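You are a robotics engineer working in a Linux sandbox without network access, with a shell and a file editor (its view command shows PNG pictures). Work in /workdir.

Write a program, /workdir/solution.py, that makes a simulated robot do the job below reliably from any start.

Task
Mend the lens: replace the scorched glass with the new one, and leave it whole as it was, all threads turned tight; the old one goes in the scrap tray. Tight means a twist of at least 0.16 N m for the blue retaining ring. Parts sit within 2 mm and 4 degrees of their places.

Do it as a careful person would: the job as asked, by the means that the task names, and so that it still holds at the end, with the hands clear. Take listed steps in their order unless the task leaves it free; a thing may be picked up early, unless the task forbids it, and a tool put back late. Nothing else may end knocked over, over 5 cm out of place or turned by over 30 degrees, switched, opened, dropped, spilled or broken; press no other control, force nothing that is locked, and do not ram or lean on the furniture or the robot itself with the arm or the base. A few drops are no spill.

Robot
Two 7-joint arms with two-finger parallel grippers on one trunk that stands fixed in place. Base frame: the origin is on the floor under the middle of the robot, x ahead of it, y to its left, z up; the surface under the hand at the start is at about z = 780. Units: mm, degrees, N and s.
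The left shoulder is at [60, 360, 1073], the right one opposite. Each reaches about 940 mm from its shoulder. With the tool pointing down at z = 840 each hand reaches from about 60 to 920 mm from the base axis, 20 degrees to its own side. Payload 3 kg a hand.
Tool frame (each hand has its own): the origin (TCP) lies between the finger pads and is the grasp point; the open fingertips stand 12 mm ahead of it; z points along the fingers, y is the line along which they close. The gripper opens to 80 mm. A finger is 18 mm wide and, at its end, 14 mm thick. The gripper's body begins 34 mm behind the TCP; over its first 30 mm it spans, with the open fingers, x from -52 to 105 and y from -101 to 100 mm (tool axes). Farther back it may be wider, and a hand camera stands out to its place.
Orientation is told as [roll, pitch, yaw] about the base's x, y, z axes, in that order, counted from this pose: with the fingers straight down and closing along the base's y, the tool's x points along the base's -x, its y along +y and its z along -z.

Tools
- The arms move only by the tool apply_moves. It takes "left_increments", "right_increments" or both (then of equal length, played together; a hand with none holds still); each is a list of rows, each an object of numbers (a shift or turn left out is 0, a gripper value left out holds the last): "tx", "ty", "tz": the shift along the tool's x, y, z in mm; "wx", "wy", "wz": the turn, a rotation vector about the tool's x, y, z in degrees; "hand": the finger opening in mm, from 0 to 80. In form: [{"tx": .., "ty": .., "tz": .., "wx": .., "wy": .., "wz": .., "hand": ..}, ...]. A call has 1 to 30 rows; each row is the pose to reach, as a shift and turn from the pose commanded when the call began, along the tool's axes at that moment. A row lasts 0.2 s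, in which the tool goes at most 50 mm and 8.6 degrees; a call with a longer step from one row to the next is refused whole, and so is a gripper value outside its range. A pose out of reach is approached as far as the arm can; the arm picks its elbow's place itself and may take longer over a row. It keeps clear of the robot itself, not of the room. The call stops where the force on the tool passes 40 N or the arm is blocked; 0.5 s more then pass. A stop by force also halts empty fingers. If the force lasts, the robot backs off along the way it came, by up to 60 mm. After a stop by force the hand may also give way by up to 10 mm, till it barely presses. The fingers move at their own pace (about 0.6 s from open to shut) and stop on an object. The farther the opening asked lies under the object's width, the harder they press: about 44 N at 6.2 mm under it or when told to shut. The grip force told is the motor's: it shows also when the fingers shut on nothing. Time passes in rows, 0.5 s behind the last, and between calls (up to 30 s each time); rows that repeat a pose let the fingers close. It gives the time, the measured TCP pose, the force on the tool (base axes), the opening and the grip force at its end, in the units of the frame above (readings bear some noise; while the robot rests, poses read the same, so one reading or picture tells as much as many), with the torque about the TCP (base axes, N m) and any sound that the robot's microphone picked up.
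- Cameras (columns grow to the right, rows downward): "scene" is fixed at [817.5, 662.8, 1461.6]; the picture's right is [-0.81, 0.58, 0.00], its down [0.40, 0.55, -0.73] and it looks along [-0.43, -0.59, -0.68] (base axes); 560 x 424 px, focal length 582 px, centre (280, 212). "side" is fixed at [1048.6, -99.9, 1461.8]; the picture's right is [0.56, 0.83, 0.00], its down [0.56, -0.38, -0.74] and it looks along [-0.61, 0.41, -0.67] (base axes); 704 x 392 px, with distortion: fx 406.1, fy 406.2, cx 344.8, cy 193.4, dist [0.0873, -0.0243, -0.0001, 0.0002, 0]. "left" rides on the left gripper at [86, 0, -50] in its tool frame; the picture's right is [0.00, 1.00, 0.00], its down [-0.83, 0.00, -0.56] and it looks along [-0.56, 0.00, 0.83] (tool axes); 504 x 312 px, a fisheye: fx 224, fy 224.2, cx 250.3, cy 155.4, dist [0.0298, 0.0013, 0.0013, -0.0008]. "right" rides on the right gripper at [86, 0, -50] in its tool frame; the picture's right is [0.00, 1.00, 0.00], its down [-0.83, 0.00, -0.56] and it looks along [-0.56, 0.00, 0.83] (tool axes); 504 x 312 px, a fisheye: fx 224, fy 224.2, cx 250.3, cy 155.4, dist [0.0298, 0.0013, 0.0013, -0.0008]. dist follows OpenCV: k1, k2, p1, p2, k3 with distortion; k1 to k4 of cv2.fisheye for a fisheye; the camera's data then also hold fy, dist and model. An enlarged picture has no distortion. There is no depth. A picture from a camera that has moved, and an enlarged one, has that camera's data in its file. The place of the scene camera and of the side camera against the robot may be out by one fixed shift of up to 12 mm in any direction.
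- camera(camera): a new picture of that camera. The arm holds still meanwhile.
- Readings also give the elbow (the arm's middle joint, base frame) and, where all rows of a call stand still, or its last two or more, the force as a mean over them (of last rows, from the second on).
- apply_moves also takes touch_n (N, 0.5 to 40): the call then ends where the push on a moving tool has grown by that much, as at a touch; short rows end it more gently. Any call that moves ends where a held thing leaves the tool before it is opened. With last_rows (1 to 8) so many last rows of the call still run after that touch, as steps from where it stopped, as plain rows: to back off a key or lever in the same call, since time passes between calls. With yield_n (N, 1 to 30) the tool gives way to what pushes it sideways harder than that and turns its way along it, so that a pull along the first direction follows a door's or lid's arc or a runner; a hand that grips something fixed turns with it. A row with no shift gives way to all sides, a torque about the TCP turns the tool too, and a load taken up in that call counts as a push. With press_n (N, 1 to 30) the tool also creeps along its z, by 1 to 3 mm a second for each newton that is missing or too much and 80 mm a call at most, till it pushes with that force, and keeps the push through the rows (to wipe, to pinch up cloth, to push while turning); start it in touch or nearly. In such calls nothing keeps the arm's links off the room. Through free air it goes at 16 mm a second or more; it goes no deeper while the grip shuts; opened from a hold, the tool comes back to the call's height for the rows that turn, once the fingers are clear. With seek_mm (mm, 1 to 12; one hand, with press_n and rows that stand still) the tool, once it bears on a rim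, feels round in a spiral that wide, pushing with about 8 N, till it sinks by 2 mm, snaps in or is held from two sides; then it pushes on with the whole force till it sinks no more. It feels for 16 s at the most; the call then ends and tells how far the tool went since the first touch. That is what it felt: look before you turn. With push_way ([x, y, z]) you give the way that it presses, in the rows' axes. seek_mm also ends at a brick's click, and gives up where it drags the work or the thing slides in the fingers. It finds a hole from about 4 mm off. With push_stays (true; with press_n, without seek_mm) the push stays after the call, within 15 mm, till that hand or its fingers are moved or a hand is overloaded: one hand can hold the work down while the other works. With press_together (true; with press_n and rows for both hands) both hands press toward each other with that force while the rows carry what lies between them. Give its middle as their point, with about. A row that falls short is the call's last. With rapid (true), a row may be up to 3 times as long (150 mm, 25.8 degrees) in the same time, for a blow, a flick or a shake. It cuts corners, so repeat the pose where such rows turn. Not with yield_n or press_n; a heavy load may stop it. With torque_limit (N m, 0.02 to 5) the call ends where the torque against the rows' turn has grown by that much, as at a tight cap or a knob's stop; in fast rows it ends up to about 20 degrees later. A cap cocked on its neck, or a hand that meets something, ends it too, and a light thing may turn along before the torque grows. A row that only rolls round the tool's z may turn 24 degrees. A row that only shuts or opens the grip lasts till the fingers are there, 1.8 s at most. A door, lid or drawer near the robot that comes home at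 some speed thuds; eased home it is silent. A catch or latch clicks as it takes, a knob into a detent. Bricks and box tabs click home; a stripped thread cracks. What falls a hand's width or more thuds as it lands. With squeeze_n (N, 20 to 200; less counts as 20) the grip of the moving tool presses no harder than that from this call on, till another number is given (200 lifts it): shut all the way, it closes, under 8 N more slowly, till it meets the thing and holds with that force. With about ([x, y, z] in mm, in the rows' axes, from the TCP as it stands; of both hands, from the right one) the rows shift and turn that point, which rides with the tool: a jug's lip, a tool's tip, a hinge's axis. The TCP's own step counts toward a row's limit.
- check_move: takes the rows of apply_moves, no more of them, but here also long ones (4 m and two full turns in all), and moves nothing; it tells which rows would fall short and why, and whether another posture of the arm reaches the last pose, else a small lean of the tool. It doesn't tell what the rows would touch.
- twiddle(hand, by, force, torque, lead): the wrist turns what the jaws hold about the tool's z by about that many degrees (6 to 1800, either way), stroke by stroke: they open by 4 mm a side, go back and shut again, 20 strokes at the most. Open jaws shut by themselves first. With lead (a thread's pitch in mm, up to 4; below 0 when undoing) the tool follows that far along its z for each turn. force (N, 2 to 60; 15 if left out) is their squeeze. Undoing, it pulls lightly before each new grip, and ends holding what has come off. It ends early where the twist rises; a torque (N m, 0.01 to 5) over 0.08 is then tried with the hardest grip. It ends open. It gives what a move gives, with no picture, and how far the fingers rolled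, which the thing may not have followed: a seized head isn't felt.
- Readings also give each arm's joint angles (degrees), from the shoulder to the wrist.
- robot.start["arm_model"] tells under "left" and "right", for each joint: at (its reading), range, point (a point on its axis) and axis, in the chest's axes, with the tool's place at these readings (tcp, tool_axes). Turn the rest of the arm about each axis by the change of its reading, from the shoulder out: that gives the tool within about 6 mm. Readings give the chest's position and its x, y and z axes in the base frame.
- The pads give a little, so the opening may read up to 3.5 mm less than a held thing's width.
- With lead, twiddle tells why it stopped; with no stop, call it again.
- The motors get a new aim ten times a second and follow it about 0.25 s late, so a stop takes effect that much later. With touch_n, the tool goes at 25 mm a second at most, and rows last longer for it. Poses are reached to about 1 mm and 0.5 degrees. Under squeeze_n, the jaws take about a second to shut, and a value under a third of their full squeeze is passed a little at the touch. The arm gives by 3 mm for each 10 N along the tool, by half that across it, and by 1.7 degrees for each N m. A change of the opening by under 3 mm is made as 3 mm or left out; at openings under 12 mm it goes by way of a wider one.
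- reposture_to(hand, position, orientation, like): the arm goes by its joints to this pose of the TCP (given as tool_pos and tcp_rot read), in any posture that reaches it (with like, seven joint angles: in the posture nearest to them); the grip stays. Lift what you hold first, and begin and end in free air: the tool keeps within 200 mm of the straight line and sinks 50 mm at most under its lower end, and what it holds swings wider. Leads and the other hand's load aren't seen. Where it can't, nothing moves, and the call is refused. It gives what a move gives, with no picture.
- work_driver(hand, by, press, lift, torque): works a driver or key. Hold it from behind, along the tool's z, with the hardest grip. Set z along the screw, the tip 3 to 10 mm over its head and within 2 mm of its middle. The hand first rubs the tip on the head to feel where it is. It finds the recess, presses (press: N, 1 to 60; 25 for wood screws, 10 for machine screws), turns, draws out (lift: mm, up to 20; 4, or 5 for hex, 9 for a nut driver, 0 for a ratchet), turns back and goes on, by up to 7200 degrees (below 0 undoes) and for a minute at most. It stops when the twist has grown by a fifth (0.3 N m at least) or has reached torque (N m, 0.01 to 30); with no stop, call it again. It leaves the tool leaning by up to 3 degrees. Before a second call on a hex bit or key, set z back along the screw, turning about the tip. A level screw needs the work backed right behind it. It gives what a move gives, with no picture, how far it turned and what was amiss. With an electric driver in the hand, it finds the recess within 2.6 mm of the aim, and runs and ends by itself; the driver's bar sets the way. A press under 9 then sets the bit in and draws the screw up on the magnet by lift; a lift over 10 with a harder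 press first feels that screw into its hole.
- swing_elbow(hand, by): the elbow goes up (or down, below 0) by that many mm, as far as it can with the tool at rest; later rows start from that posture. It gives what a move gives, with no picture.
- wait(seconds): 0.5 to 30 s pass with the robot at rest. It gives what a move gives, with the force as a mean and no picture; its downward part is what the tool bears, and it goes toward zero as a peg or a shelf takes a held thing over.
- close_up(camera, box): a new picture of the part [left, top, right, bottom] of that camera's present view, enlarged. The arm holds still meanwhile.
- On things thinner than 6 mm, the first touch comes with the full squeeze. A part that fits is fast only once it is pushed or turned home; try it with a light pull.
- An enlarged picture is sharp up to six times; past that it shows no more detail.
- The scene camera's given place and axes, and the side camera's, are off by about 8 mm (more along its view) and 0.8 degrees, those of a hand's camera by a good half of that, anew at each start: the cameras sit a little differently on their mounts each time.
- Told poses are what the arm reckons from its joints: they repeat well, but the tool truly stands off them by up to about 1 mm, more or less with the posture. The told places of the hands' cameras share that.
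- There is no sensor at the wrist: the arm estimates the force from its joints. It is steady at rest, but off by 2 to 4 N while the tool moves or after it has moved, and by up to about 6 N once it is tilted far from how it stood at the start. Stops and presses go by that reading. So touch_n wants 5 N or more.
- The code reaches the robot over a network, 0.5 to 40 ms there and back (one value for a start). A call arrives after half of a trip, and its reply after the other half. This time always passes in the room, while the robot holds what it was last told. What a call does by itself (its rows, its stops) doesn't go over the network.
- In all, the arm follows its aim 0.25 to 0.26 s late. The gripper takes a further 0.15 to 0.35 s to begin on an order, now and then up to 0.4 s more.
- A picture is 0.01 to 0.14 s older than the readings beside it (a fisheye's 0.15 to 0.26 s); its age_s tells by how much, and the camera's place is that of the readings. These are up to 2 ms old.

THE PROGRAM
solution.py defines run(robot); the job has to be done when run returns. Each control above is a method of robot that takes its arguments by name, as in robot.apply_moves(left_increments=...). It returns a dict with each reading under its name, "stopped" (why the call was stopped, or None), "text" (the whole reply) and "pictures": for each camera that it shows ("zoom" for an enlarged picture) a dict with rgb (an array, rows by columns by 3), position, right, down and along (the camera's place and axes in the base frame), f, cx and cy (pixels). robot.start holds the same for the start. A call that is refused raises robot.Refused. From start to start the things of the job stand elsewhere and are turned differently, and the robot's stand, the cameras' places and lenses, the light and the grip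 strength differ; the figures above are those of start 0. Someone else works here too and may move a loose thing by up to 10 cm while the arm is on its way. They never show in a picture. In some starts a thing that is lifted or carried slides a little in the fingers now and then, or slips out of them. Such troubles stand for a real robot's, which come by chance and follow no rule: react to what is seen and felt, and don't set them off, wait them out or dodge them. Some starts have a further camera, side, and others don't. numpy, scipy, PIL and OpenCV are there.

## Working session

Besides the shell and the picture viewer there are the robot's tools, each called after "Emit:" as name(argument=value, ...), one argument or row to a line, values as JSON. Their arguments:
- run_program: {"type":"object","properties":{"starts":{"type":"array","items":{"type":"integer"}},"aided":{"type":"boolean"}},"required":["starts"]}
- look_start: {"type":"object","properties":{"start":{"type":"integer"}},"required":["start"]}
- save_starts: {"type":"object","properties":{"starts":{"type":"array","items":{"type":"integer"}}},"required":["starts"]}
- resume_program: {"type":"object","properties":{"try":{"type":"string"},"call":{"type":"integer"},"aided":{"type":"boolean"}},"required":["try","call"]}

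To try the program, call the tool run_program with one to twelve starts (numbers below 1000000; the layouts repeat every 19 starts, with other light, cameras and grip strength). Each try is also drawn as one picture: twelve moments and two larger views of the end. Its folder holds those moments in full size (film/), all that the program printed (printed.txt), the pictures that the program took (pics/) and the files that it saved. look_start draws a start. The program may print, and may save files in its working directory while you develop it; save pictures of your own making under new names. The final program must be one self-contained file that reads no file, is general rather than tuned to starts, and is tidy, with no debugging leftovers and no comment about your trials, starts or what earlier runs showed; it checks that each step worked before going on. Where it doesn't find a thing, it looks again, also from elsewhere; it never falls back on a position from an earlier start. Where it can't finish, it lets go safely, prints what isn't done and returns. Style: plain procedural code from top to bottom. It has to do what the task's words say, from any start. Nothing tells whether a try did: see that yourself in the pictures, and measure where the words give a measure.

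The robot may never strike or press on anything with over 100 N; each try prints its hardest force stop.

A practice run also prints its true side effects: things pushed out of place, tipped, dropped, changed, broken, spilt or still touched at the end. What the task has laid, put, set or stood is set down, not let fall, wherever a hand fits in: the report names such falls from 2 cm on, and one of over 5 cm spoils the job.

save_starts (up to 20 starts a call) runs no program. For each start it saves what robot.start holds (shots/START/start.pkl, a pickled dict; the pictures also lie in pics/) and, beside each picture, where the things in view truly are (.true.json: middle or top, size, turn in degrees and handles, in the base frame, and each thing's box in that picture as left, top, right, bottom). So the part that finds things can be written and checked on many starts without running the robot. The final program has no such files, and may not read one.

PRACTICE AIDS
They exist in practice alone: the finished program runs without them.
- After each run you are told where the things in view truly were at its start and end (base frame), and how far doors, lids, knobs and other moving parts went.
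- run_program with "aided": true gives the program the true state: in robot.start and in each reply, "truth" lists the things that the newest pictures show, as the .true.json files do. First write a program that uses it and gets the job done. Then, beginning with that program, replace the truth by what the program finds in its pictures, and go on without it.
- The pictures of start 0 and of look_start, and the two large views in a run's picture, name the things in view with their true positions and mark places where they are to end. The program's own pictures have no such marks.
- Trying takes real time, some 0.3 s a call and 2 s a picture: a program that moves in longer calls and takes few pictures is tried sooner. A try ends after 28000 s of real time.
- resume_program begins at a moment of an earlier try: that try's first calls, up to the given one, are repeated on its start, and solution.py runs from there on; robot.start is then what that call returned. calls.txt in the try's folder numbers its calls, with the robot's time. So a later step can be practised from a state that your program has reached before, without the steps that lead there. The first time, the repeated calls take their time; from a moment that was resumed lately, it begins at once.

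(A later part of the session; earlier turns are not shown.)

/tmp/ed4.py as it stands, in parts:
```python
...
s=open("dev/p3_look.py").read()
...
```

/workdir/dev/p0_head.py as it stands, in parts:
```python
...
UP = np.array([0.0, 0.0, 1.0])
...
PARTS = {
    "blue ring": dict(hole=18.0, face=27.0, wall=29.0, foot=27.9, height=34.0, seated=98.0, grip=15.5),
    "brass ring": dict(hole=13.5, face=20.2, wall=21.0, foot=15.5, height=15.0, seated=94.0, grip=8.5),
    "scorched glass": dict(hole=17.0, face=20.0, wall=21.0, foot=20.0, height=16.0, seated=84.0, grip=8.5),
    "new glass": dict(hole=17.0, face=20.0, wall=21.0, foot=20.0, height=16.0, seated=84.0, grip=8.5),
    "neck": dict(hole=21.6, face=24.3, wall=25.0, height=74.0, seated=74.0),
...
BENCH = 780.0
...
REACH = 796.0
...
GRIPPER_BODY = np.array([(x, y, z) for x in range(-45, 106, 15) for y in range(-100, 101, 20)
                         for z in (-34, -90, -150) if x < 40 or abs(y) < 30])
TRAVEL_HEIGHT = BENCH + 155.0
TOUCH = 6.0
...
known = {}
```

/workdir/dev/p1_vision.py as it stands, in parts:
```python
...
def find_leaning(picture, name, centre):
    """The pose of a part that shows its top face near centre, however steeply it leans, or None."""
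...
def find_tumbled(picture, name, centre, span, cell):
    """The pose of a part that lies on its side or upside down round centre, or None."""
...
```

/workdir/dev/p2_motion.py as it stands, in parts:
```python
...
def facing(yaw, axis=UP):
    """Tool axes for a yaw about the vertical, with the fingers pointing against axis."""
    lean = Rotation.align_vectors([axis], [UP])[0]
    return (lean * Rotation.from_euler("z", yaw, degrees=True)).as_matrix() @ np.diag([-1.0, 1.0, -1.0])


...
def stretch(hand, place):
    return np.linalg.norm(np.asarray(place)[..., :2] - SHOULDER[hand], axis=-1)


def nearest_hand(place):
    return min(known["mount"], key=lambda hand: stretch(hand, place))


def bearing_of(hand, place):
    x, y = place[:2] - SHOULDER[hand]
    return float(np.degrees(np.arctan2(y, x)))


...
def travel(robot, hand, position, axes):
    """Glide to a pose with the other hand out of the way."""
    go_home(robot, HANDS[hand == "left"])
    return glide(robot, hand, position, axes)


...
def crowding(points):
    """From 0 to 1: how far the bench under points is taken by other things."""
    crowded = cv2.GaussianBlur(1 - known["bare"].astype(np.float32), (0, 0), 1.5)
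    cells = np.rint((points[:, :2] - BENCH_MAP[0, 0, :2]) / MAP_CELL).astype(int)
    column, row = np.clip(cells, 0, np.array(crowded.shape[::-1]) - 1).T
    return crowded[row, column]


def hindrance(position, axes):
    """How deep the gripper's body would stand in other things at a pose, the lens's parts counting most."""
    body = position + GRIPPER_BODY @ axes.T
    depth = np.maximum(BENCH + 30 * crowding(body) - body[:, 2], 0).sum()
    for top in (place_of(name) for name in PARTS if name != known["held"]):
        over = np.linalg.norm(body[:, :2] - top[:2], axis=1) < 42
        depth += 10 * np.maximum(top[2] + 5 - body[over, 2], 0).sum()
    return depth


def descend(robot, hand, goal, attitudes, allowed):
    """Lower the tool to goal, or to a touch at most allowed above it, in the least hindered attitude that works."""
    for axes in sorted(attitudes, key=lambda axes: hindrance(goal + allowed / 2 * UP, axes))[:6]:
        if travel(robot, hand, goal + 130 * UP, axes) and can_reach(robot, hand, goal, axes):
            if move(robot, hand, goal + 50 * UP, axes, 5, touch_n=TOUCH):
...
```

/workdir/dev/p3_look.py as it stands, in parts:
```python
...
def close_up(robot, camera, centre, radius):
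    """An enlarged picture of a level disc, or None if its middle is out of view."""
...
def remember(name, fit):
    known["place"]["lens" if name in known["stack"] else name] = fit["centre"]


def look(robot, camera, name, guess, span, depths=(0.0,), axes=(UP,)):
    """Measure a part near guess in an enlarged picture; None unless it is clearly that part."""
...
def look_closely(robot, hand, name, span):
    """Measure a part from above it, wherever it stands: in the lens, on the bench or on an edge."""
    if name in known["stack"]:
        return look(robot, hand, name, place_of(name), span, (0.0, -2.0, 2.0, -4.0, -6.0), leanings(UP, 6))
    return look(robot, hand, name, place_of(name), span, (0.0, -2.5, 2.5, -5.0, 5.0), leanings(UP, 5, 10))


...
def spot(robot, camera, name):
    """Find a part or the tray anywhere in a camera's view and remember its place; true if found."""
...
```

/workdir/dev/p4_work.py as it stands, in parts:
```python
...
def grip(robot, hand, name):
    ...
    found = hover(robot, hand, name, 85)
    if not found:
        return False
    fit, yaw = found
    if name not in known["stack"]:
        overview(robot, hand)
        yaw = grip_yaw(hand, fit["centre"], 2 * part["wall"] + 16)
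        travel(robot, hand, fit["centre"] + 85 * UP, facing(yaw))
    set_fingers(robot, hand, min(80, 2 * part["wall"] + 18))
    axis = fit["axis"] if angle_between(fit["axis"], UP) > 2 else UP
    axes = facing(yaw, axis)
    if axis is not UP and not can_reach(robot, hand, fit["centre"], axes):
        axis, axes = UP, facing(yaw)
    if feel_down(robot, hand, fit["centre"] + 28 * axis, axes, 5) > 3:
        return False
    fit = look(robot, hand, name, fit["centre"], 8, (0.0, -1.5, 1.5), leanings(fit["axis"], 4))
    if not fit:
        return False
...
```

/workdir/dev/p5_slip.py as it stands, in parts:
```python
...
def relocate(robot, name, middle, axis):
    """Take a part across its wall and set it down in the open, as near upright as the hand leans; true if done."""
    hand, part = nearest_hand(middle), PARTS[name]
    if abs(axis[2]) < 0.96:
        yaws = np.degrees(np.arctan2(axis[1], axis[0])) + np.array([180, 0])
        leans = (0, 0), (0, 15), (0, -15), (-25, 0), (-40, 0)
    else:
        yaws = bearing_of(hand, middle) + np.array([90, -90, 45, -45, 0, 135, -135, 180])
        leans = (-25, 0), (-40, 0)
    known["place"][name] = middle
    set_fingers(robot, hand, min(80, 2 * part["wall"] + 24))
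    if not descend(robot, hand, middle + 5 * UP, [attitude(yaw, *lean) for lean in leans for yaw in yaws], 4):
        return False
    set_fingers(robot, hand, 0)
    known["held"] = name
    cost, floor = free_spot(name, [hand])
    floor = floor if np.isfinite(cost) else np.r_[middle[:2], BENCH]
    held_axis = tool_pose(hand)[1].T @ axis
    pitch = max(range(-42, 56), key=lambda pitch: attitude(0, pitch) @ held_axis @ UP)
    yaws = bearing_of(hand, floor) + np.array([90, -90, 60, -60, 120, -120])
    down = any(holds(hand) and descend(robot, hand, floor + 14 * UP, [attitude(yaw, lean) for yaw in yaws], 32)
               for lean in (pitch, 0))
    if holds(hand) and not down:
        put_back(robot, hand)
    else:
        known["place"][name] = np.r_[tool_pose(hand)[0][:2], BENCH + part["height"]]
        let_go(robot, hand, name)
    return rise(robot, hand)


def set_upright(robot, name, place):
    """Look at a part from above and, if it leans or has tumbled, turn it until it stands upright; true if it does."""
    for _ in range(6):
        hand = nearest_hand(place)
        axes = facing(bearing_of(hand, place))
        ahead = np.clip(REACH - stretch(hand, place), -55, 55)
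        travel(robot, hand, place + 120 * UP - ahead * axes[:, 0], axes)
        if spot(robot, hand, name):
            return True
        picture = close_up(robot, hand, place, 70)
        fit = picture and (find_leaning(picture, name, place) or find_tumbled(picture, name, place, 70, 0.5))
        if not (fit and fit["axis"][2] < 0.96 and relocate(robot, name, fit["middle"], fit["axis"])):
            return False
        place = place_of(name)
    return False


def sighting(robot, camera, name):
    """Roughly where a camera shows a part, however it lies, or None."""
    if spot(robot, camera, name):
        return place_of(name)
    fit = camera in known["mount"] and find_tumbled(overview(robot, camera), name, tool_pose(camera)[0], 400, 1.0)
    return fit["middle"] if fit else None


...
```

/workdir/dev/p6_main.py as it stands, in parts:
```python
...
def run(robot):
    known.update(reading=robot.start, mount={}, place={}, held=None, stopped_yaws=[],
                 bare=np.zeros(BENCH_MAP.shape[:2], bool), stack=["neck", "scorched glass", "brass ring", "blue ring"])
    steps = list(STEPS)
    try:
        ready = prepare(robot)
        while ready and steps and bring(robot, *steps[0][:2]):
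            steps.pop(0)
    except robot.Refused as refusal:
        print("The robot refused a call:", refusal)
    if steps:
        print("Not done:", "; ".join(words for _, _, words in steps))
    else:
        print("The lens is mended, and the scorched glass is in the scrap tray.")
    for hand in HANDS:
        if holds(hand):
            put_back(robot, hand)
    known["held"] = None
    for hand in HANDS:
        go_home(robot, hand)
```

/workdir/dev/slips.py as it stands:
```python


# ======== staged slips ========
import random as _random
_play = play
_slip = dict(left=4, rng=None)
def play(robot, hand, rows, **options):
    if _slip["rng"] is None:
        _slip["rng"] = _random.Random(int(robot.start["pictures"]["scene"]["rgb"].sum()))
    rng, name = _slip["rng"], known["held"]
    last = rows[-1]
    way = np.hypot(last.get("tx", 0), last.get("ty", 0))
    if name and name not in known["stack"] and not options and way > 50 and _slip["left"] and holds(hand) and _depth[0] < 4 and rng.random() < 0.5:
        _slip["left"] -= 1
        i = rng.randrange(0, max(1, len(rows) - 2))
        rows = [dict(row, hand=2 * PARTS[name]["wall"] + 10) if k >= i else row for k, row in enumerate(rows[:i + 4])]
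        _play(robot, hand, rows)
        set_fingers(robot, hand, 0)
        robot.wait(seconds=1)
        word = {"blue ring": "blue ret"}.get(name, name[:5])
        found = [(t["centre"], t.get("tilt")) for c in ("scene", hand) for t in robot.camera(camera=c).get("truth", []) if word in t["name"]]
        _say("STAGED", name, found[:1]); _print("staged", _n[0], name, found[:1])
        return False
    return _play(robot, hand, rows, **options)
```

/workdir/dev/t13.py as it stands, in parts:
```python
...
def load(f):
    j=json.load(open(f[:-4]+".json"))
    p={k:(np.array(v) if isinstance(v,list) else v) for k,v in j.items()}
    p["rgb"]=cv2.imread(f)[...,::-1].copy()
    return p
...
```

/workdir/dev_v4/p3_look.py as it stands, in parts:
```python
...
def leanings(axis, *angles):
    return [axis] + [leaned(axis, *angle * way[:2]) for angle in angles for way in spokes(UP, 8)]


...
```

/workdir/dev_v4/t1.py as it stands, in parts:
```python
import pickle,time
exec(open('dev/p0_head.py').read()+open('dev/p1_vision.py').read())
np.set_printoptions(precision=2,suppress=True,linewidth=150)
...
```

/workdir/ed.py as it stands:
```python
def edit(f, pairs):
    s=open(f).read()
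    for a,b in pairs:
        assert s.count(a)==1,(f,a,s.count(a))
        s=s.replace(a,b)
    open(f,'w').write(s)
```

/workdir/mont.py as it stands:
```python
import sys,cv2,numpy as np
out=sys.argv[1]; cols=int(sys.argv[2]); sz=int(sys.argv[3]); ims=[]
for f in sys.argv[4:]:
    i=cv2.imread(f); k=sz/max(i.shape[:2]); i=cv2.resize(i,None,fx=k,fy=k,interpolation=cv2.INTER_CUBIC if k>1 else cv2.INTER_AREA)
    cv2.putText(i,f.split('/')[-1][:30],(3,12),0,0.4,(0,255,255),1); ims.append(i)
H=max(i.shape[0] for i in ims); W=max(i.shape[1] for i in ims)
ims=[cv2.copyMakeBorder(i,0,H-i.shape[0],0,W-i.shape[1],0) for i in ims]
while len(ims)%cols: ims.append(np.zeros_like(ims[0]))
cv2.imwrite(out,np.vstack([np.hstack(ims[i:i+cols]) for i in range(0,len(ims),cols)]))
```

Emit:
run_program(
  starts=[209,200,201,203,205,207,208,211],
  aided=true,
)

```text
start 209: the program ran to its end; ended at 867 s after 574 calls; force stops 0; side effects: none; picture: runs/034_start209/film.png
truly, at the start (base frame, mm): lens barrel middle [697.0, 294.0, 817.0], turned -85.0 degrees; new glass middle [587.0, 269.0, 793.0], turned 157.0 degrees; brass pressure ring middle [697.0, 294.0, 866.0], turned -85.0 degrees; blue retaining ring middle [697.0, 294.0, 861.0], turned -85.0 degrees; scorched glass middle [697.0, 294.0, 856.0], turned -85.0 degrees; lens scrap top [631.0, 47.0, 784.0], turned 54.0 degrees; scrap tray middle [631.0, 47.0, 792.0], turned 54.0 degrees; white optics pad middle [557.0, 292.0, 782.0], turned -72.0 degrees; grade dial middle [785.0, 528.0, 834.0], turned to -45.0 degrees (shut -45.0, open 45.0); blue reset button middle [788.0, 469.0, 826.0], slid to -0.0 (shut 0.0, open 2.0); extractor switch middle [785.0, 593.0, 834.0], turned to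 40.0 degrees (shut -40.0, open 40.0); white lot card middle [805.0, 140.0, 781.0], turned -87.0 degrees; enamel mug middle [910.0, -220.0, 910.0], turned 110.0 degrees
truly, at the end (base frame, mm): 
truly, parts that move: grade dial turns from -45 (shut) to 45 (open) degrees: -45 at the start, -45 to -45 on the way, -45 at the end; blue reset button slides from 0 (shut) to 2 (open) mm: -0 at the start, -0 to -0 on the way, -0 at the end; extractor switch turns from -40 (shut) to 40 (open) degrees: 40 at the start, 40 to 40 on the way, 40 at the end; keyboard drawer slides from 0 (shut) to 240 (open) mm: 0 at the start, 0 to 0 on the way, 0 at the end; bench scale tare button slides from 0 (shut) to 2 (open) mm: -0 at the start, -0 to -0 on the way, -0 at the end; gauge plunger slides from 0 (shut) to 10 (open) mm: -0 at the start, -0 to -0 on the way, -0 at the end; gauge needle turns from 0 (shut) to 342 (open) degrees: -0 at the start, -0 to -0 on the way, -0 at the end
staged 147 scorched glass [([673.0, 193.0, 788.0], 180)]
staged 283 new glass []
staged 369 new glass []
staged 485 blue ring []
The blue ring is tightened to 0.73 N m.
The lens is mended, and the scorched glass is in the scrap tray.

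start 200: the program ran to its end; ended at 832 s after 501 calls; force stops 0; side effects: none; picture: runs/034_start200/film.png
truly, at the start (base frame, mm): lens barrel middle [799.0, 88.0, 817.0], turned -79.0 degrees; new glass middle [684.0, 131.0, 788.0], turned -156.0 degrees; brass pressure ring middle [799.0, 88.0, 866.0], turned -79.0 degrees; blue retaining ring middle [799.0, 88.0, 861.0], turned -79.0 degrees; scorched glass middle [799.0, 88.0, 856.0], turned -79.0 degrees; lens scrap top [710.0, -70.0, 784.0], turned -90.0 degrees; white optics pad middle [715.0, 215.0, 782.0], turned -90.0 degrees; scrap tray middle [710.0, -70.0, 792.0], turned -90.0 degrees; blue reset button middle [938.0, 419.0, 826.0], slid to -0.0 (shut 0.0, open 2.0); grade dial middle [935.0, 478.0, 834.0], turned to -45.0 degrees (shut -45.0, open 45.0)
truly, at the end (base frame, mm): lens barrel middle [797.0, 88.0, 817.0], turned -80.0 degrees; new glass middle [797.0, 89.0, 856.0], turned -152.0 degrees; brass pressure ring middle [796.0, 89.0, 866.0], turned -7.0 degrees; blue retaining ring middle [797.0, 88.0, 861.0], turned -57.0 degrees; scorched glass middle [710.0, -72.0, 792.0], turned -65.0 degrees; lens scrap top [710.0, -70.0, 784.0], turned -90.0 degrees
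truly, parts that move: blue reset button slides from 0 (shut) to 2 (open) mm: -0 at the start, -0 to -0 on the way, -0 at the end; grade dial turns from -45 (shut) to 45 (open) degrees: -45 at the start, -45 to -45 on the way, -45 at the end; gauge needle turns from 0 (shut) to 342 (open) degrees: -0 at the start, -0 to -0 on the way, -0 at the end; gauge plunger slides from 0 (shut) to 10 (open) mm: -0 at the start, -0 to -0 on the way, -0 at the end; keyboard drawer slides from 0 (shut) to 240 (open) mm: 0 at the start, 0 to 0 on the way, 0 at the end; extractor switch turns from -40 (shut) to 40 (open) degrees: 40 at the start, 40 to 40 on the way, 40 at the end; bench scale tare button slides from 0 (shut) to 2 (open) mm: -0 at the start, -0 to -0 on the way, -0 at the end
staged 113 blue ring []
staged 231 blue ring [([801.0, 297.0, 797.0], 0)]
staged 302 scorched glass [([711.0, 94.0, 788.0], 0)]
staged 355 new glass [([788.0, 94.0, 862.0], 0)]
The blue ring is tightened to 0.60 N m.
The lens is mended, and the scorched glass is in the scrap tray.

start 201: the program ran to its end; ended at 1046 s after 617 calls; force stops 0; side effects: none; picture: runs/034_start201/film.png
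truly, at the start (base frame, mm): lens barrel middle [675.0, 32.0, 817.0], turned -77.0 degrees; new glass middle [731.0, 174.0, 788.0], turned -45.0 degrees; brass pressure ring middle [675.0, 32.0, 866.0], turned -77.0 degrees; blue retaining ring middle [675.0, 32.0, 861.0], turned -77.0 degrees; scorched glass middle [675.0, 32.0, 856.0], turned -77.0 degrees; lens scrap top [610.0, -120.0, 784.0], turned -90.0 degrees; white optics pad middle [615.0, 165.0, 782.0], turned -90.0 degrees; scrap tray middle [610.0, -120.0, 792.0], turned -90.0 degrees; blue reset button middle [838.0, 369.0, 826.0], slid to -0.0 (shut 0.0, open 2.0); grade dial middle [835.0, 428.0, 834.0], turned to -45.0 degrees (shut -45.0, open 45.0)
truly, at the end (base frame, mm): lens barrel middle [675.0, 32.0, 817.0], turned -77.0 degrees; new glass middle [676.0, 31.0, 856.0], turned 45.0 degrees; brass pressure ring middle [676.0, 31.0, 866.0], turned -84.0 degrees; blue retaining ring middle [675.0, 32.0, 861.0], turned 43.0 degrees; scorched glass middle [609.0, -135.0, 792.0], turned -124.0 degrees; lens scrap top [609.0, -135.0, 784.0], turned -97.0 degrees
truly, parts that move: blue reset button slides from 0 (shut) to 2 (open) mm: -0 at the start, -0 to -0 on the way, -0 at the end; grade dial turns from -45 (shut) to 45 (open) degrees: -45 at the start, -45 to -45 on the way, -45 at the end; gauge plunger slides from 0 (shut) to 10 (open) mm: -0 at the start, -0 to -0 on the way, -0 at the end; keyboard drawer slides from 0 (shut) to 240 (open) mm: 0 at the start, 0 to 0 on the way, 0 at the end; extractor switch turns from -40 (shut) to 40 (open) degrees: 40 at the start, 40 to 40 on the way, 40 at the end; bench scale tare button slides from 0 (shut) to 2 (open) mm: -0 at the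 start, -0 to -0 on the way, -0 at the end; gauge needle turns from 0 (shut) to 342 (open) degrees: -0 at the start, -0 to -0 on the way, -0 at the end
staged 257 blue ring [([700.0, 163.0, 797.0], 180)]
staged 422 blue ring [([728.0, 137.0, 797.0], 0)]
staged 471 blue ring [([775.0, 154.0, 797.0], 180)]
The blue ring is tightened to 0.31 N m.
The lens is mended, and the scorched glass is in the scrap tray.

start 203: the program ran to its end; ended at 1973 s after 1796 calls; force stops 1, the hardest at 40 N; side effects: none; picture: runs/034_start203/film.png
truly, at the start (base frame, mm): lens barrel middle [646.0, -27.0, 817.0], turned -98.0 degrees; new glass middle [717.0, 87.0, 793.0], turned -152.0 degrees; brass pressure ring middle [646.0, -27.0, 866.0], turned -98.0 degrees; blue retaining ring middle [646.0, -27.0, 861.0], turned -98.0 degrees; scorched glass middle [646.0, -27.0, 856.0], turned -98.0 degrees; lens scrap top [660.0, -170.0, 784.0], turned -90.0 degrees; scrap tray middle [660.0, -170.0, 792.0], turned -90.0 degrees; white optics pad middle [734.0, 120.0, 782.0], turned -91.0 degrees; blue reset button middle [888.0, 319.0, 826.0], slid to -0.0 (shut 0.0, open 2.0); enamel mug middle [1010.0, -370.0, 910.0], turned 110.0 degrees
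truly, at the end (base frame, mm): lens barrel middle [646.0, -28.0, 817.0], turned -98.0 degrees; new glass middle [717.0, 87.0, 793.0], turned -152.0 degrees; brass pressure ring middle [618.0, 161.0, 819.0], turned 141.0 degrees; blue retaining ring middle [622.0, 160.0, 797.0], turned -106.0 degrees; scorched glass middle [647.0, -28.0, 856.0], turned -97.0 degrees; lens scrap top [660.0, -170.0, 784.0], turned -90.0 degrees
truly, parts that move: blue reset button slides from 0 (shut) to 2 (open) mm: -0 at the start, -0 to -0 on the way, -0 at the end; gauge needle turns from 0 (shut) to 342 (open) degrees: -0 at the start, -0 to -0 on the way, -0 at the end; keyboard drawer slides from 0 (shut) to 240 (open) mm: 0 at the start, 0 to 0 on the way, 0 at the end; gauge plunger slides from 0 (shut) to 10 (open) mm: -0 at the start, -0 to -0 on the way, -0 at the end; grade dial turns from -45 (shut) to 45 (open) degrees: -45 at the start, -45 to -45 on the way, -45 at the end; extractor switch turns from -40 (shut) to 40 (open) degrees: 40 at the start, 40 to 40 on the way, 40 at the end
staged 131 brass ring [([618.0, 49.0, 787.0], 0)]
staged 163 brass ring [([623.0, 170.0, 819.0], 16)]
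Not done: take off the brass pressure ring; put the scorched glass in the scrap tray; set the new glass in the barrel; put the brass pressure ring back; screw the blue retaining ring tight

start 205: the program ran to its end; ended at 915 s after 520 calls; force stops 0; side effects: none; picture: runs/034_start205/film.png
truly, at the start (base frame, mm): lens barrel middle [516.0, 81.0, 817.0], turned -109.0 degrees; new glass middle [511.0, 321.0, 788.0], turned 50.0 degrees; brass pressure ring middle [516.0, 81.0, 866.0], turned -109.0 degrees; blue retaining ring middle [516.0, 81.0, 861.0], turned -109.0 degrees; scorched glass middle [516.0, 81.0, 856.0], turned -109.0 degrees; lens scrap top [510.0, -70.0, 784.0], turned -90.0 degrees; white optics pad middle [515.0, 215.0, 782.0], turned -90.0 degrees; scrap tray middle [510.0, -70.0, 792.0], turned -90.0 degrees; blue reset button middle [738.0, 419.0, 826.0], slid to -0.0 (shut 0.0, open 2.0); grade dial middle [735.0, 478.0, 834.0], turned to -45.0 degrees (shut -45.0, open 45.0); ink pad middle [800.0, 260.0, 788.0], turned -90.0 degrees; white lot card middle [755.0, 90.0, 781.0], turned -87.0 degrees; extractor switch middle [735.0, 543.0, 834.0], turned to 40.0 degrees (shut -40.0, open 40.0); rubber stamp middle [830.0, 359.0, 819.0], turned -90.0 degrees
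truly, at the end (base frame, mm): lens barrel middle [516.0, 82.0, 817.0], turned -109.0 degrees; new glass middle [516.0, 82.0, 856.0], turned -31.0 degrees; brass pressure ring middle [516.0, 82.0, 866.0], turned -166.0 degrees; blue retaining ring middle [516.0, 82.0, 861.0], turned 58.0 degrees; scorched glass middle [510.0, -70.0, 792.0], turned -26.0 degrees; lens scrap top [510.0, -70.0, 784.0], turned -90.0 degrees; white optics pad middle [515.0, 215.0, 782.0], turned -90.0 degrees; grade dial middle [735.0, 478.0, 834.0], turned to -45.0 degrees (shut -45.0, open 45.0); blue reset button middle [738.0, 419.0, 826.0], slid to -0.0 (shut 0.0, open 2.0)
truly, parts that move: blue reset button slides from 0 (shut) to 2 (open) mm: -0 at the start, -0 to -0 on the way, -0 at the end; grade dial turns from -45 (shut) to 45 (open) degrees: -45 at the start, -45 to -45 on the way, -45 at the end; extractor switch turns from -40 (shut) to 40 (open) degrees: 40 at the start, 40 to 40 on the way, 40 at the end; gauge plunger slides from 0 (shut) to 10 (open) mm: -0 at the start, -0 to -0 on the way, -0 at the end; keyboard drawer slides from 0 (shut) to 240 (open) mm: 0 at the start, 0 to 0 on the way, 0 at the end; gauge needle turns from 0 (shut) to 342 (open) degrees: -0 at the start, -0 to -0 on the way, -0 at the end; bench scale tare button slides from 0 (shut) to 2 (open) mm: -0 at the start, -0 to -0 on the way, -0 at the end
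staged 107 blue ring [([595.0, 176.0, 797.0], 0)]
staged 236 brass ring [([580.0, 111.0, 798.0], 60)]
staged 294 brass ring [([654.0, 229.0, 787.0], 180)]
staged 378 blue ring [([618.0, 19.0, 797.0], 180)]
The blue ring is tightened to 0.29 N m.
The lens is mended, and the scorched glass is in the scrap tray.

start 207: the program ran to its end; ended at 689 s after 391 calls; force stops 0; side effects: none; picture: runs/034_start207/film.png
truly, at the start (base frame, mm): lens barrel middle [732.0, 27.0, 817.0], turned -82.0 degrees; new glass middle [594.0, -44.0, 788.0], turned -52.0 degrees; brass pressure ring middle [732.0, 27.0, 866.0], turned -82.0 degrees; blue retaining ring middle [732.0, 27.0, 861.0], turned -82.0 degrees; scorched glass middle [732.0, 27.0, 856.0], turned -82.0 degrees; lens scrap top [610.0, -220.0, 784.0], turned -90.0 degrees; blue reset button middle [838.0, 269.0, 826.0], slid to -0.0 (shut 0.0, open 2.0); grade dial middle [835.0, 328.0, 834.0], turned to -45.0 degrees (shut -45.0, open 45.0); scrap tray middle [610.0, -220.0, 792.0], turned -90.0 degrees; white optics pad middle [615.0, 65.0, 782.0], turned -90.0 degrees; extractor switch middle [835.0, 392.0, 834.0], turned to 40.0 degrees (shut -40.0, open 40.0); rubber stamp middle [930.0, 209.0, 819.0], turned -90.0 degrees; ink pad middle [900.0, 110.0, 788.0], turned -90.0 degrees; small cleaning brush middle [940.0, 300.0, 797.0], turned -90.0 degrees; keyboard drawer middle [658.0, 230.0, 650.0], slid to 0.0 (shut 0.0, open 240.0)
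truly, at the end (base frame, mm): lens barrel middle [732.0, 27.0, 817.0], turned -82.0 degrees; new glass middle [594.0, -44.0, 788.0], turned -52.0 degrees; brass pressure ring middle [666.0, 130.0, 787.0], turned 109.0 degrees; blue retaining ring middle [698.0, 188.0, 797.0], turned -133.0 degrees; scorched glass middle [732.0, 27.0, 856.0], turned -82.0 degrees; lens scrap top [610.0, -220.0, 784.0], turned -90.0 degrees; scrap tray middle [610.0, -220.0, 792.0], turned -90.0 degrees
truly, parts that move: blue reset button slides from 0 (shut) to 2 (open) mm: -0 at the start, -0 to -0 on the way, -0 at the end; grade dial turns from -45 (shut) to 45 (open) degrees: -45 at the start, -45 to -45 on the way, -45 at the end; extractor switch turns from -40 (shut) to 40 (open) degrees: 40 at the start, 40 to 40 on the way, 40 at the end; keyboard drawer slides from 0 (shut) to 240 (open) mm: 0 at the start, 0 to 0 on the way, 0 at the end; bench scale tare button slides from 0 (shut) to 2 (open) mm: -0 at the start, -0 to -0 on the way, -0 at the end
staged 134 brass ring [([673.0, 102.0, 801.0], 90)]
Not done: take off the brass pressure ring; put the scorched glass in the scrap tray; set the new glass in the barrel; put the brass pressure ring back; screw the blue retaining ring tight

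start 208: the program ran to its end; ended at 484 s after 367 calls; force stops 0; side effects: none; picture: runs/034_start208/film.png
truly, at the start (base frame, mm): lens barrel middle [635.0, 111.0, 817.0], turned -90.0 degrees; new glass middle [464.0, 143.0, 791.0], turned 45.0 degrees; brass pressure ring middle [635.0, 111.0, 866.0], turned -90.0 degrees; blue retaining ring middle [635.0, 111.0, 861.0], turned -90.0 degrees; scorched glass middle [635.0, 111.0, 856.0], turned -90.0 degrees; lens scrap top [510.0, -120.0, 784.0], turned -90.0 degrees; scrap tray middle [510.0, -120.0, 792.0], turned -90.0 degrees; white optics pad middle [512.0, 191.0, 782.0], turned -96.0 degrees; blue reset button middle [738.0, 369.0, 826.0], slid to -0.0 (shut 0.0, open 2.0); grade dial middle [735.0, 428.0, 834.0], turned to -45.0 degrees (shut -45.0, open 45.0); extractor switch middle [735.0, 492.0, 834.0], turned to 40.0 degrees (shut -40.0, open 40.0); ink pad middle [800.0, 210.0, 788.0], turned -90.0 degrees; rubber stamp middle [830.0, 309.0, 819.0], turned -90.0 degrees; keyboard drawer middle [558.0, 330.0, 650.0], slid to 0.0 (shut 0.0, open 240.0); small cleaning brush middle [840.0, 400.0, 797.0], turned -90.0 degrees; enamel mug middle [860.0, -320.0, 910.0], turned 110.0 degrees
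truly, at the end (base frame, mm): lens barrel middle [635.0, 111.0, 817.0], turned -90.0 degrees; new glass middle [464.0, 143.0, 791.0], turned 45.0 degrees; brass pressure ring middle [503.0, 19.0, 787.0], turned -69.0 degrees; blue retaining ring middle [656.0, -49.0, 797.0], turned -54.0 degrees; scorched glass middle [592.0, 53.0, 800.0], turned 43.0 degrees; lens scrap top [510.0, -120.0, 784.0], turned -90.0 degrees; white optics pad middle [512.0, 191.0, 782.0], turned -96.0 degrees; grade dial middle [735.0, 428.0, 834.0], turned to -45.0 degrees (shut -45.0, open 45.0); scrap tray middle [510.0, -120.0, 792.0], turned -90.0 degrees; blue reset button middle [738.0, 369.0, 826.0], slid to -0.0 (shut 0.0, open 2.0); extractor switch middle [735.0, 492.0, 834.0], turned to 40.0 degrees (shut -40.0, open 40.0)
truly, parts that move: blue reset button slides from 0 (shut) to 2 (open) mm: -0 at the start, -0 to -0 on the way, -0 at the end; grade dial turns from -45 (shut) to 45 (open) degrees: -45 at the start, -45 to -45 on the way, -45 at the end; extractor switch turns from -40 (shut) to 40 (open) degrees: 40 at the start, 40 to 40 on the way, 40 at the end; keyboard drawer slides from 0 (shut) to 240 (open) mm: 0 at the start, 0 to 0 on the way, 0 at the end; gauge plunger slides from 0 (shut) to 10 (open) mm: -0 at the start, -0 to -0 on the way, -0 at the end; gauge needle turns from 0 (shut) to 342 (open) degrees: -0 at the start, -0 to -0 on the way, -0 at the end; bench scale tare button slides from 0 (shut) to 2 (open) mm: -0 at the start, -0 to -0 on the way, -0 at the end
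staged 168 scorched glass [([592.0, 53.0, 800.0], 133)]
Not done: put the scorched glass in the scrap tray; set the new glass in the barrel; put the brass pressure ring back; screw the blue retaining ring tight

start 211: the program ran to its end; ended at 880 s after 598 calls; force stops 0; side effects: lens spacer on the floor; picture: runs/034_start211/film.png
truly, at the start (base frame, mm): lens barrel middle [779.0, -42.0, 817.0], turned -80.0 degrees; new glass middle [805.0, 182.0, 791.0], turned 137.0 degrees; brass pressure ring middle [779.0, -42.0, 866.0], turned -80.0 degrees; blue retaining ring middle [779.0, -42.0, 861.0], turned -80.0 degrees; scorched glass middle [779.0, -42.0, 856.0], turned -80.0 degrees; lens scrap top [660.0, -170.0, 784.0], turned -90.0 degrees; scrap tray middle [660.0, -170.0, 792.0], turned -90.0 degrees
truly, at the end (base frame, mm): lens barrel middle [779.0, -42.0, 817.0], turned -80.0 degrees; new glass middle [779.0, -41.0, 856.0], turned 99.0 degrees; blue retaining ring middle [646.0, 49.0, 797.0], turned -135.0 degrees; scorched glass middle [666.0, -158.0, 792.0], turned -63.0 degrees; lens scrap top [666.0, -158.0, 784.0], turned -72.0 degrees
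truly, parts that move: blue reset button slides from 0 (shut) to 2 (open) mm: -0 at the start, -0 to -0 on the way, -0 at the end; keyboard drawer slides from 0 (shut) to 240 (open) mm: 0 at the start, 0 to 0 on the way, 0 at the end; grade dial turns from -45 (shut) to 45 (open) degrees: -45 at the start, -45 to -45 on the way, -45 at the end; gauge plunger slides from 0 (shut) to 10 (open) mm: -0 at the start, -0 to -0 on the way, -0 at the end; extractor switch turns from -40 (shut) to 40 (open) degrees: 40 at the start, 40 to 40 on the way, 40 at the end; bench scale tare button slides from 0 (shut) to 2 (open) mm: -0 at the start, -0 to -0 on the way, -0 at the end; gauge needle turns from 0 (shut) to 342 (open) degrees: -0 at the start, -0 to -0 on the way, -0 at the end
staged 189 new glass [([744.0, 168.0, 791.0], 8)]
staged 252 new glass [([644.0, 109.0, 788.0], 0)]
staged 317 brass ring [([702.0, -75.0, 787.0], 180)]
staged 430 brass ring [([-1161.0, -958.0, 7.0], 0)]
Not done: put the brass pressure ring back; screw the blue retaining ring tight
```

```bash
cd /workdir; ls runs | tail -9 | tr '\n' ' '; echo; echo "== 203"; grep -v '\. apply' runs/034_start203/log.txt | awk '$1>=163 && $1<=260' | grep -v 'free_spot\|choose_hand\|can_reach' | cut -c1-125 | head -42
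```

```text
033_start211 034_start200 034_start201 034_start203 034_start205 034_start207 034_start208 034_start209 034_start211 
== 203
163     STAGED brass ring [([623.0, 170.0, 819.0], 16)]
163    < stand_on left brass ring False 
163   < set_aside left brass ring False 
163   > recover left brass ring
167    < measure brass ring fit([626.19 168.3  825.6 ] tilt [15.98 -1.26] s0.95) 0.5s
167    < spot left brass ring True 0.8s
167    > set_upright brass ring
170     < measure brass ring fit([625.62 168.46 825.99] tilt [15.86 -1.03] s0.93) 0.4s
170     < spot left brass ring True 0.7s
170    < set_upright brass ring True 
170   < recover left brass ring True 
174   > pick_up left brass ring
174    > grip left brass ring
177     < measure brass ring fit([624.29 167.38 828.51] tilt [15.62 -2.81] s0.41) 0.9s
177     > search brass ring left
179      < measure brass ring fit([626.21 168.61 826.06] tilt [16.03 -1.04] s0.94) 0.5s
179      < spot left brass ring True 0.9s
179     < search brass ring left True 
181     < measure brass ring fit([624.23 168.15 828.54] tilt [14.51  0.05] s0.37) 0.9s
181     > search brass ring left
183      < measure brass ring fit([625.99 168.34 826.07] tilt [16.07 -1.05] s0.95) 0.5s
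183      < spot left brass ring True 0.8s
183     < search brass ring left True 
185     < measure brass ring fit([624.07 168.52 828.15] tilt [14.7  0.2] s0.35) 0.9s
185     > search brass ring left
187      < measure brass ring fit([626.08 168.79 826.03] tilt [16.06 -1.03] s0.95) 0.5s
187      < spot left brass ring True 0.8s
187     < search brass ring left True 
189     < measure brass ring fit([623.77 168.15 828.82] tilt [14.62 -0.86] s0.34) 0.8s
189     > search brass ring left
191      < measure brass ring fit([626.08 168.67 826.12] tilt [16.04 -1.06] s0.95) 0.4s
191      < spot left brass ring True 0.6s
191     < search brass ring left True 
191    < grip left brass ring False 
192   < pick_up left brass ring False 
192   > recover left brass ring
195    < measure brass ring fit([626.11 168.86 825.69] tilt [16.02 -1.05] s0.95) 0.5s
195    < spot left brass ring True 0.8s
195    > set_upright brass ring
198     < measure brass ring fit([625.53 168.42 825.76] tilt [15.91 -0.97] s0.94) 0.5s
198     < spot left brass ring True 0.8s
198    < set_upright brass ring True 
```

```bash
cd /workdir; echo "== 207"; grep -v '\. apply' runs/034_start207/log.txt | awk '$1>=134' | grep -v 'free_spot\|choose_hand\|can_reach\|s0\.[0-3]\|measure brass ring None\|spot s.* False' | cut -c1-125 | head -44; echo "== 208"; grep -v '\. apply' runs/034_start208/log.txt | awk '$1>=168' | grep 'tumbled\|leaning\|set_upright\|relocate\|descend\|s0\.[5-9]' | cut -c1-125 | grep -v '\[46[0-9]\.' | head -24
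```

```text
== 207
134     STAGED brass ring [([673.0, 102.0, 801.0], 90)]
134    < stand_on left brass ring False 
134   < set_aside left brass ring False 
134   > recover left brass ring
142    < spot left brass ring False 3.6s
143    < find_tumbled brass ring tumbled([671.6  101.94 801.  ] axis [-0.19  0.98  0.  ] miss 0.67) 3.3s
143    > set_upright brass ring
149     < spot left brass ring False 2.1s
150     < find_leaning brass ring None 0.9s
150     < find_tumbled brass ring tumbled([672.41 102.86 801.  ] axis [-0.19  0.98  0.  ] miss 0.53) 1.1s
150     > relocate brass ring
151      > descend left
156      < descend left True 
157      > descend left
158       EVENT [] stopped in row 6 (left hand): the held thing left the tool; the commanded pose is now the measured one
159      < descend left False 
161     < relocate brass ring True 
168     < spot left brass ring False 3.5s
169     < find_leaning brass ring None 1.0s
169     < find_tumbled brass ring tumbled([665.58 131.1  787.5 ] axis [-0. -0. -1.] miss 0.13) 2.1s
169     > relocate brass ring
170      > descend left
207      < descend left False 
207     < relocate brass ring False 
207    < set_upright brass ring False 
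216    < measure brass ring fit([849.43 223.18 860.2 ] tilt [-0.91  0.06] s0.49) 0.7s
226    < spot left brass ring False 3.7s
227    < find_tumbled brass ring tumbled([665.27 130.61 787.5 ] axis [-0. -0. -1.] miss 0.53) 3.5s
227    > set_upright brass ring
233     < spot left brass ring False 2.7s
234     < find_leaning brass ring None 0.9s
234     < find_tumbled brass ring tumbled([665.53 131.38 787.5 ] axis [-0. -0. -1.] miss 0.18) 1.2s
234     > relocate brass ring
235      > descend left
272      < descend left False 
272     < relocate brass ring False 
272    < set_upright brass ring False 
280    < spot right brass ring False 3.7s
281    < find_tumbled brass ring tumbled([664.96 129.4  787.5 ] axis [-0. -0. -1.] miss 0.98) 3.1s
281    > set_upright brass ring
287     < spot left brass ring False 1.9s
288     < find_leaning brass ring None 0.9s
288     < find_tumbled brass ring tumbled([665.43 131.06 787.5 ] axis [-0. -0. -1.] miss 0.14) 1.2s
288     > relocate brass ring
== 208
173    < measure scorched glass fit([992.26 244.12 848.09] tilt [-2.08 -0.13] s0.50) 0.7s
177    < find_tumbled scorched glass None 1.7s
197    < find_tumbled scorched glass None 2.5s
203    < measure scorched glass fit([592.54  47.81 804.8 ] tilt [-21.37 -11.47] s0.97) 0.5s
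204    < measure scorched glass fit([606.89  67.31 900.4 ] tilt [ 0.22 -1.21] s0.56) 0.8s
205    > set_upright scorched glass
214     < measure scorched glass fit([857.5   29.88 886.85] tilt [0.29 0.06] s0.53) 0.8s
215     < find_leaning scorched glass None 0.8s
215     < find_tumbled scorched glass None 0.8s
215    < set_upright scorched glass False 
231    < measure scorched glass fit([767.53 436.63 766.22] tilt [ 0.01 -0.46] s0.52) 0.8s
236    < find_tumbled scorched glass None 1.4s
240    < measure scorched glass fit([773.31 448.98 773.08] tilt [ 0.13 -0.22] s0.53) 0.7s
245    < find_tumbled scorched glass None 2.8s
262    < measure scorched glass fit([804.41 401.46 777.21] tilt [0.25 0.2 ] s0.53) 0.7s
266    < find_tumbled scorched glass None 2.9s
275    < find_tumbled scorched glass None 1.5s
283    < measure scorched glass fit([472.7  142.14 802.78] tilt [-4.81 -6.33] s0.93) 0.5s
296    < find_tumbled scorched glass None 2.5s
305    < find_tumbled scorched glass tumbled([598.17  50.73 801.  ] axis [ 0.57 -0.82  0.  ] miss 1.14) 4.1s
305    > set_upright scorched glass
310     < measure scorched glass fit([972.32 197.85 877.35] tilt [0.74 0.17] s0.57) 0.8s
313     < measure scorched glass fit([857.8   30.68 886.23] tilt [ 0.4  -0.06] s0.53) 0.8s
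315     < find_leaning scorched glass None 0.9s
```

```bash
cd /workdir; awk '($1>=154 && $1<=160) || ($1>=171 && $1<=190)' runs/034_start207/log.txt | grep 'apply' | grep 'touch_n\|gap [0-4]' | cut -c1-165; grep 'stopped in' runs/034_start203/log.txt | grep -v 'touch\|torque' | head -3 | cut -c1-220; python3 - <<'EOF'
import pickle, cv2
for r,k,n in (("208","t","215"),("208","t","315"),("208","m","203"),("203","m","177"),("207","t","150"),("207","t","169")):
    a,_=pickle.load(open("runs/034_start%s/%s_%s.pkl"%(r,k,n),"rb"))
    cv2.imwrite("/tmp/s%s_%s.png"%(r,n),a[0]["rgb"][...,::-1])
EOF
python3 mont.py /tmp/m1.png 3 330 /tmp/s208_215.png /tmp/s208_315.png /tmp/s208_203.png /tmp/s203_177.png /tmp/s207_150.png /tmp/s207_169.png
```

```text
155       . apply l {'touch_n': 6.0} t259 [672.6, 103.3, 856.8] [15.1, 0.2, -79.2] F [-2.6, 1.4, 0.8] Mz -0.02 gap 65.8 0.1  
156       . apply l {'touch_n': 6.0} t265 [672.2, 102.5, 809.0] [14.7, -0.2, -79.2] F [-1.6, 1.0, 0.9] Mz 0.05 gap 65.8 0.0 stopped in row 26 (left hand): touch 
157      . apply l  t267 [672.2, 102.6, 809.0] [14.8, -0.2, -79.2] F [-1.6, 1.2, 0.4] Mz 0.04 gap 40.1 43.9  
158       . apply l  t269 [672.0, 102.4, 885.6] [14.9, -0.2, -79.3] F [-0.5, 1.6, 0.1] Mz 0.01 gap 17.8 0.1 stopped in row 6 (left hand): the held thing left the too
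159       . apply l  t270 [671.8, 102.5, 894.6] [14.8, -0.2, -79.3] F [-2.4, 1.0, 0.7] Mz -0.08 gap 0.0 33.4  
175       . apply l {'touch_n': 6.0} t292 [665.7, 131.5, 841.8] [-0.1, -24.9, -20.9] F [-2.7, 0.2, 1.4] Mz 0.15 gap 66.5 0.0  
176       . apply l {'touch_n': 6.0} t295 [666.0, 130.9, 828.3] [0.3, -25.0, -21.1] F [-1.7, 1.8, 1.1] Mz -0.04 gap 66.5 0.0 stopped in row 11 (left hand): touch 
180       . apply l {'touch_n': 6.0} t302 [665.8, 132.1, 842.0] [0.1, -40.0, -20.9] F [-4.1, 1.7, 0.7] Mz -0.08 gap 66.5 0.1  
181       . apply l {'touch_n': 6.0} t305 [665.8, 131.6, 828.6] [0.5, -40.3, -21.1] F [-3.4, 1.7, 1.1] Mz -0.08 gap 66.5 0.2 stopped in row 10 (left hand): touch 
187       . apply l {'touch_n': 6.0} t318 [665.3, 130.8, 842.4] [0.2, -24.8, 158.8] F [1.2, 0.5, 3.0] Mz 0.24 gap 66.5 0.1  
188       . apply l {'touch_n': 6.0} t321 [666.0, 131.9, 828.5] [-0.1, -24.9, 159.6] F [1.8, 0.6, 1.4] Mz 0.35 gap 66.5 0.0 stopped in row 10 (left hand): touch 
214     . apply l  t326 [628.6, 168.7, 832.9] [9.9, 12.4, 37.4] F [-1.0, 1.0, 3.0] Mz -0.13 gap 50.3 0.1 stopped in row 1 (left hand): the force on the tool passed its limit at 40 N (the readings are from after the stop)
```

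View /tmp/m1.png

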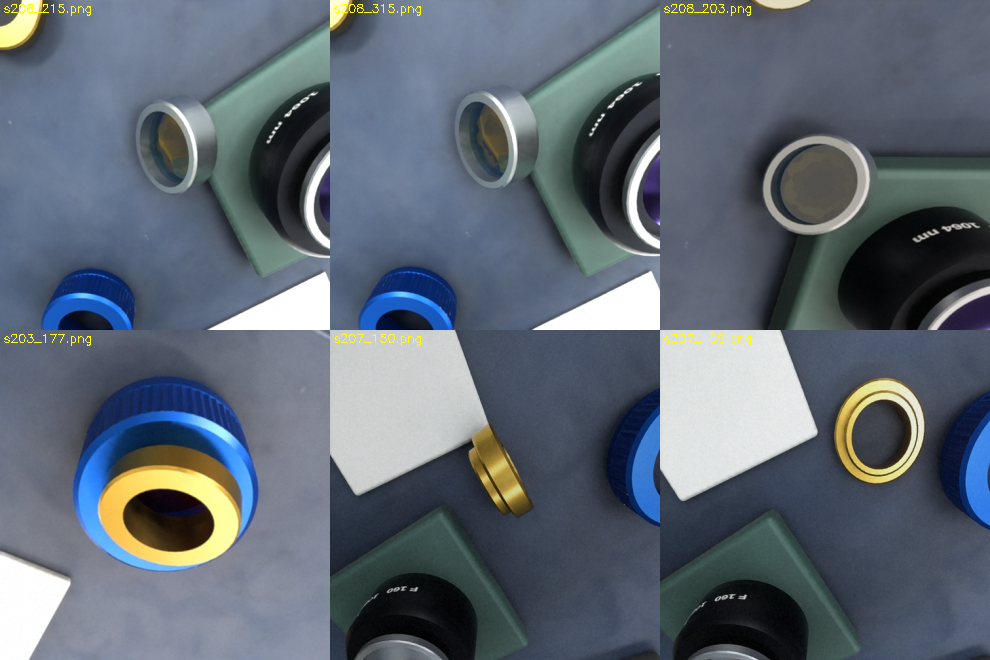

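```bash
cd /workdir; cat > /tmp/ed5.py <<'EOF'
from ed import edit
edit("dev/p0_head.py", [
('''TRAVEL_HEIGHT =''', '''FINGER = np.array([(x, y + flare, z) for x in (-9, 9) for y in (0, 7, 14) for z, flare in ((12, 0), (0, 3), (-15, 9))])
TRAVEL_HEIGHT ='''),
])
edit("dev/p2_motion.py", [
('''def hindrance(position, axes):
    """How deep the gripper's body would stand in other things at a pose, the lens's parts counting most."""
    body = position + GRIPPER_BODY @ axes.T
    depth = np.maximum(BENCH + 30 * crowding(body) - body[:, 2], 0).sum()
    for top in (place_of(name) for name in PARTS if name != known["held"]):
        over = np.linalg.norm(body[:, :2] - top[:2], axis=1) < 42
        depth += 10 * np.maximum(top[2] + 5 - body[over, 2], 0).sum()
    return depth


def descend(robot, hand, goal, attitudes, allowed):
    """Lower the tool to goal, or to a touch at most allowed above it, in the least hindered attitude that works."""
    for axes in sorted(attitudes, key=lambda axes: hindrance(goal + allowed / 2 * UP, axes))[:6]:
''', '''def hindrance(name, position, axes):
    """How deep the gripper, open round a part, would stand in other things, the lens's parts counting most."""
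    finger = FINGER + [0, PARTS[name]["wall"] + 9, 0]
    points = position + np.vstack([GRIPPER_BODY, finger, finger * [1, -1, 1]]) @ axes.T
    depth = np.maximum(BENCH + 30 * crowding(points) - points[:, 2], 0).sum()
    for other in PARTS.keys() - {name}:
        top = place_of(other)
        over = np.linalg.norm(points[:, :2] - top[:2], axis=1) < PARTS[other]["wall"] + 10
        depth += 10 * np.maximum(top[2] + 5 - points[over, 2], 0).sum()
    return round(depth)


def descend(robot, hand, name, goal, attitudes, allowed):
    """Lower the tool to goal, or to a touch at most allowed above it, in the least hindered attitude that works."""
    for axes in sorted(attitudes, key=lambda axes: hindrance(name, goal + allowed / 2 * UP, axes))[:6]:
'''),
])
edit("dev/p3_look.py", [
('''    known["place"]["lens" if name in known["stack"] else name] = fit["centre"]
''', '''    known["place"]["lens" if name in known["stack"] else name] = fit["centre"]
    known["axis"][name] = fit.get("axis", UP)
'''),
('''    return look(robot, hand, name, place_of(name), span, (0.0, -2.5, 2.5, -5.0, 5.0), leanings(UP, 5, 10))
''', '''    axes = leanings(UP, 5, 10) + leanings(known["axis"].get(name, UP), 2.5)
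    return look(robot, hand, name, place_of(name), span, (0.0, -2.5, 2.5, -5.0, 5.0), axes)
'''),
])
s=open("dev/p5_slip.py").read()
a=s.index("def set_upright("); b=s.index("def sighting(")
s=s[:a]+'''def go_over(robot, hand, place, turn, beyond):
    """Take the hand high over a place, turned from its bearing, and beyond the place as far as it reaches."""
    bearing = bearing_of(hand, place)
    beyond = np.clip(REACH - stretch(hand, place), -55, beyond)
    travel(robot, hand, place + 120 * UP - beyond * facing(bearing)[:, 0], facing(bearing + turn))


def how_it_lies(robot, hand, name, place):
    """The pose of a part that leans or has tumbled at a place, looked at from several sides; or None."""
    for turn, beyond in ((0, 55), (90, 0), (-90, 0), (0, 0)):
        go_over(robot, hand, place, turn, beyond)
        picture = close_up(robot, hand, place, 70)
        fit = picture and (find_leaning(picture, name, place) or find_tumbled(picture, name, place, 70, 0.5))
        if fit:
            return fit if fit["axis"][2] < 0.96 else None
    return None


def set_upright(robot, name, place):
    """Look at a part from above and, if it leans or has tumbled, turn it until it stands upright; true if it does."""
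    for _ in range(6):
        hand = nearest_hand(place)
        go_over(robot, hand, place, 0, 55)
        if spot(robot, hand, name):
            return True
        fit = how_it_lies(robot, hand, name, place)
        if not (fit and relocate(robot, name, fit["middle"], fit["axis"])):
            return False
        place = place_of(name)
    return False


'''+s[b:]
open("dev/p5_slip.py","w").write(s)
edit("dev/p5_slip.py", [
('''2 * part["wall"] + 24))
    if not descend(robot, hand, middle + 5 * UP,''', '''2 * part["wall"] + 18))
    if not descend(robot, hand, name, middle + 5 * UP,'''),
('''descend(robot, hand, floor + 14 * UP,''', '''descend(robot, hand, name, floor + 14 * UP,'''),
])
edit("dev/p6_main.py", [
('''place={}, held=None,''', '''place={}, axis={}, held=None,'''),
])
EOF
PYTHONPATH=. python3 /tmp/ed5.py; ./build.sh dev/slips.py; awk 'length>120{print FILENAME": "FNR": "length}' dev/p*.py; for s in 203 207 208; do ls runs/034_start$s/known_* | xargs -n1 basename | tr '\n' ' ' | cut -c1-260; echo; done; tail -4 runs/034_start209/log.txt | cut -c1-140; python3 -c "
import cv2
i=cv2.imread('runs/034_start209/film.png'); cv2.imwrite('/tmp/m1.png', i[600:])"
```

```text
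known_0.pkl known_1025.pkl known_1030.pkl known_1062.pkl known_1087.pkl known_1125.pkl known_1139.pkl known_1142.pkl known_115.pkl known_1190.pkl known_1241.pkl known_1273.pkl known_131.pkl known_1318.pkl known_1324.pkl known_1337.pkl known_1340.pkl known_1345

known_0.pkl known_119.pkl known_134.pkl known_14.pkl known_150.pkl known_169.pkl known_2.pkl known_234.pkl known_288.pkl known_352.pkl known_55.pkl known_end.pkl 

known_0.pkl known_113.pkl known_132.pkl known_142.pkl known_151.pkl known_168.pkl known_2.pkl known_49.pkl known_8.pkl known_end.pkl 

572  < bring blue ring lens True 
572  PRINT The lens is mended, and the scorched glass is in the scrap tray.
573  . apply l  t864 [697.3, 293.8, 935.2] [-0.1, 0.0, -5.7] F [-1.2, 1.5, 0.6] Mz 0.08 gap 79.9 0.2  
574  . apply l  t867 [399.7, 399.3, 1100.3] [0.1, 0.2, 0.0] F [-1.9, -0.3, 1.4] Mz 0.15 gap 79.9 0.0  
```

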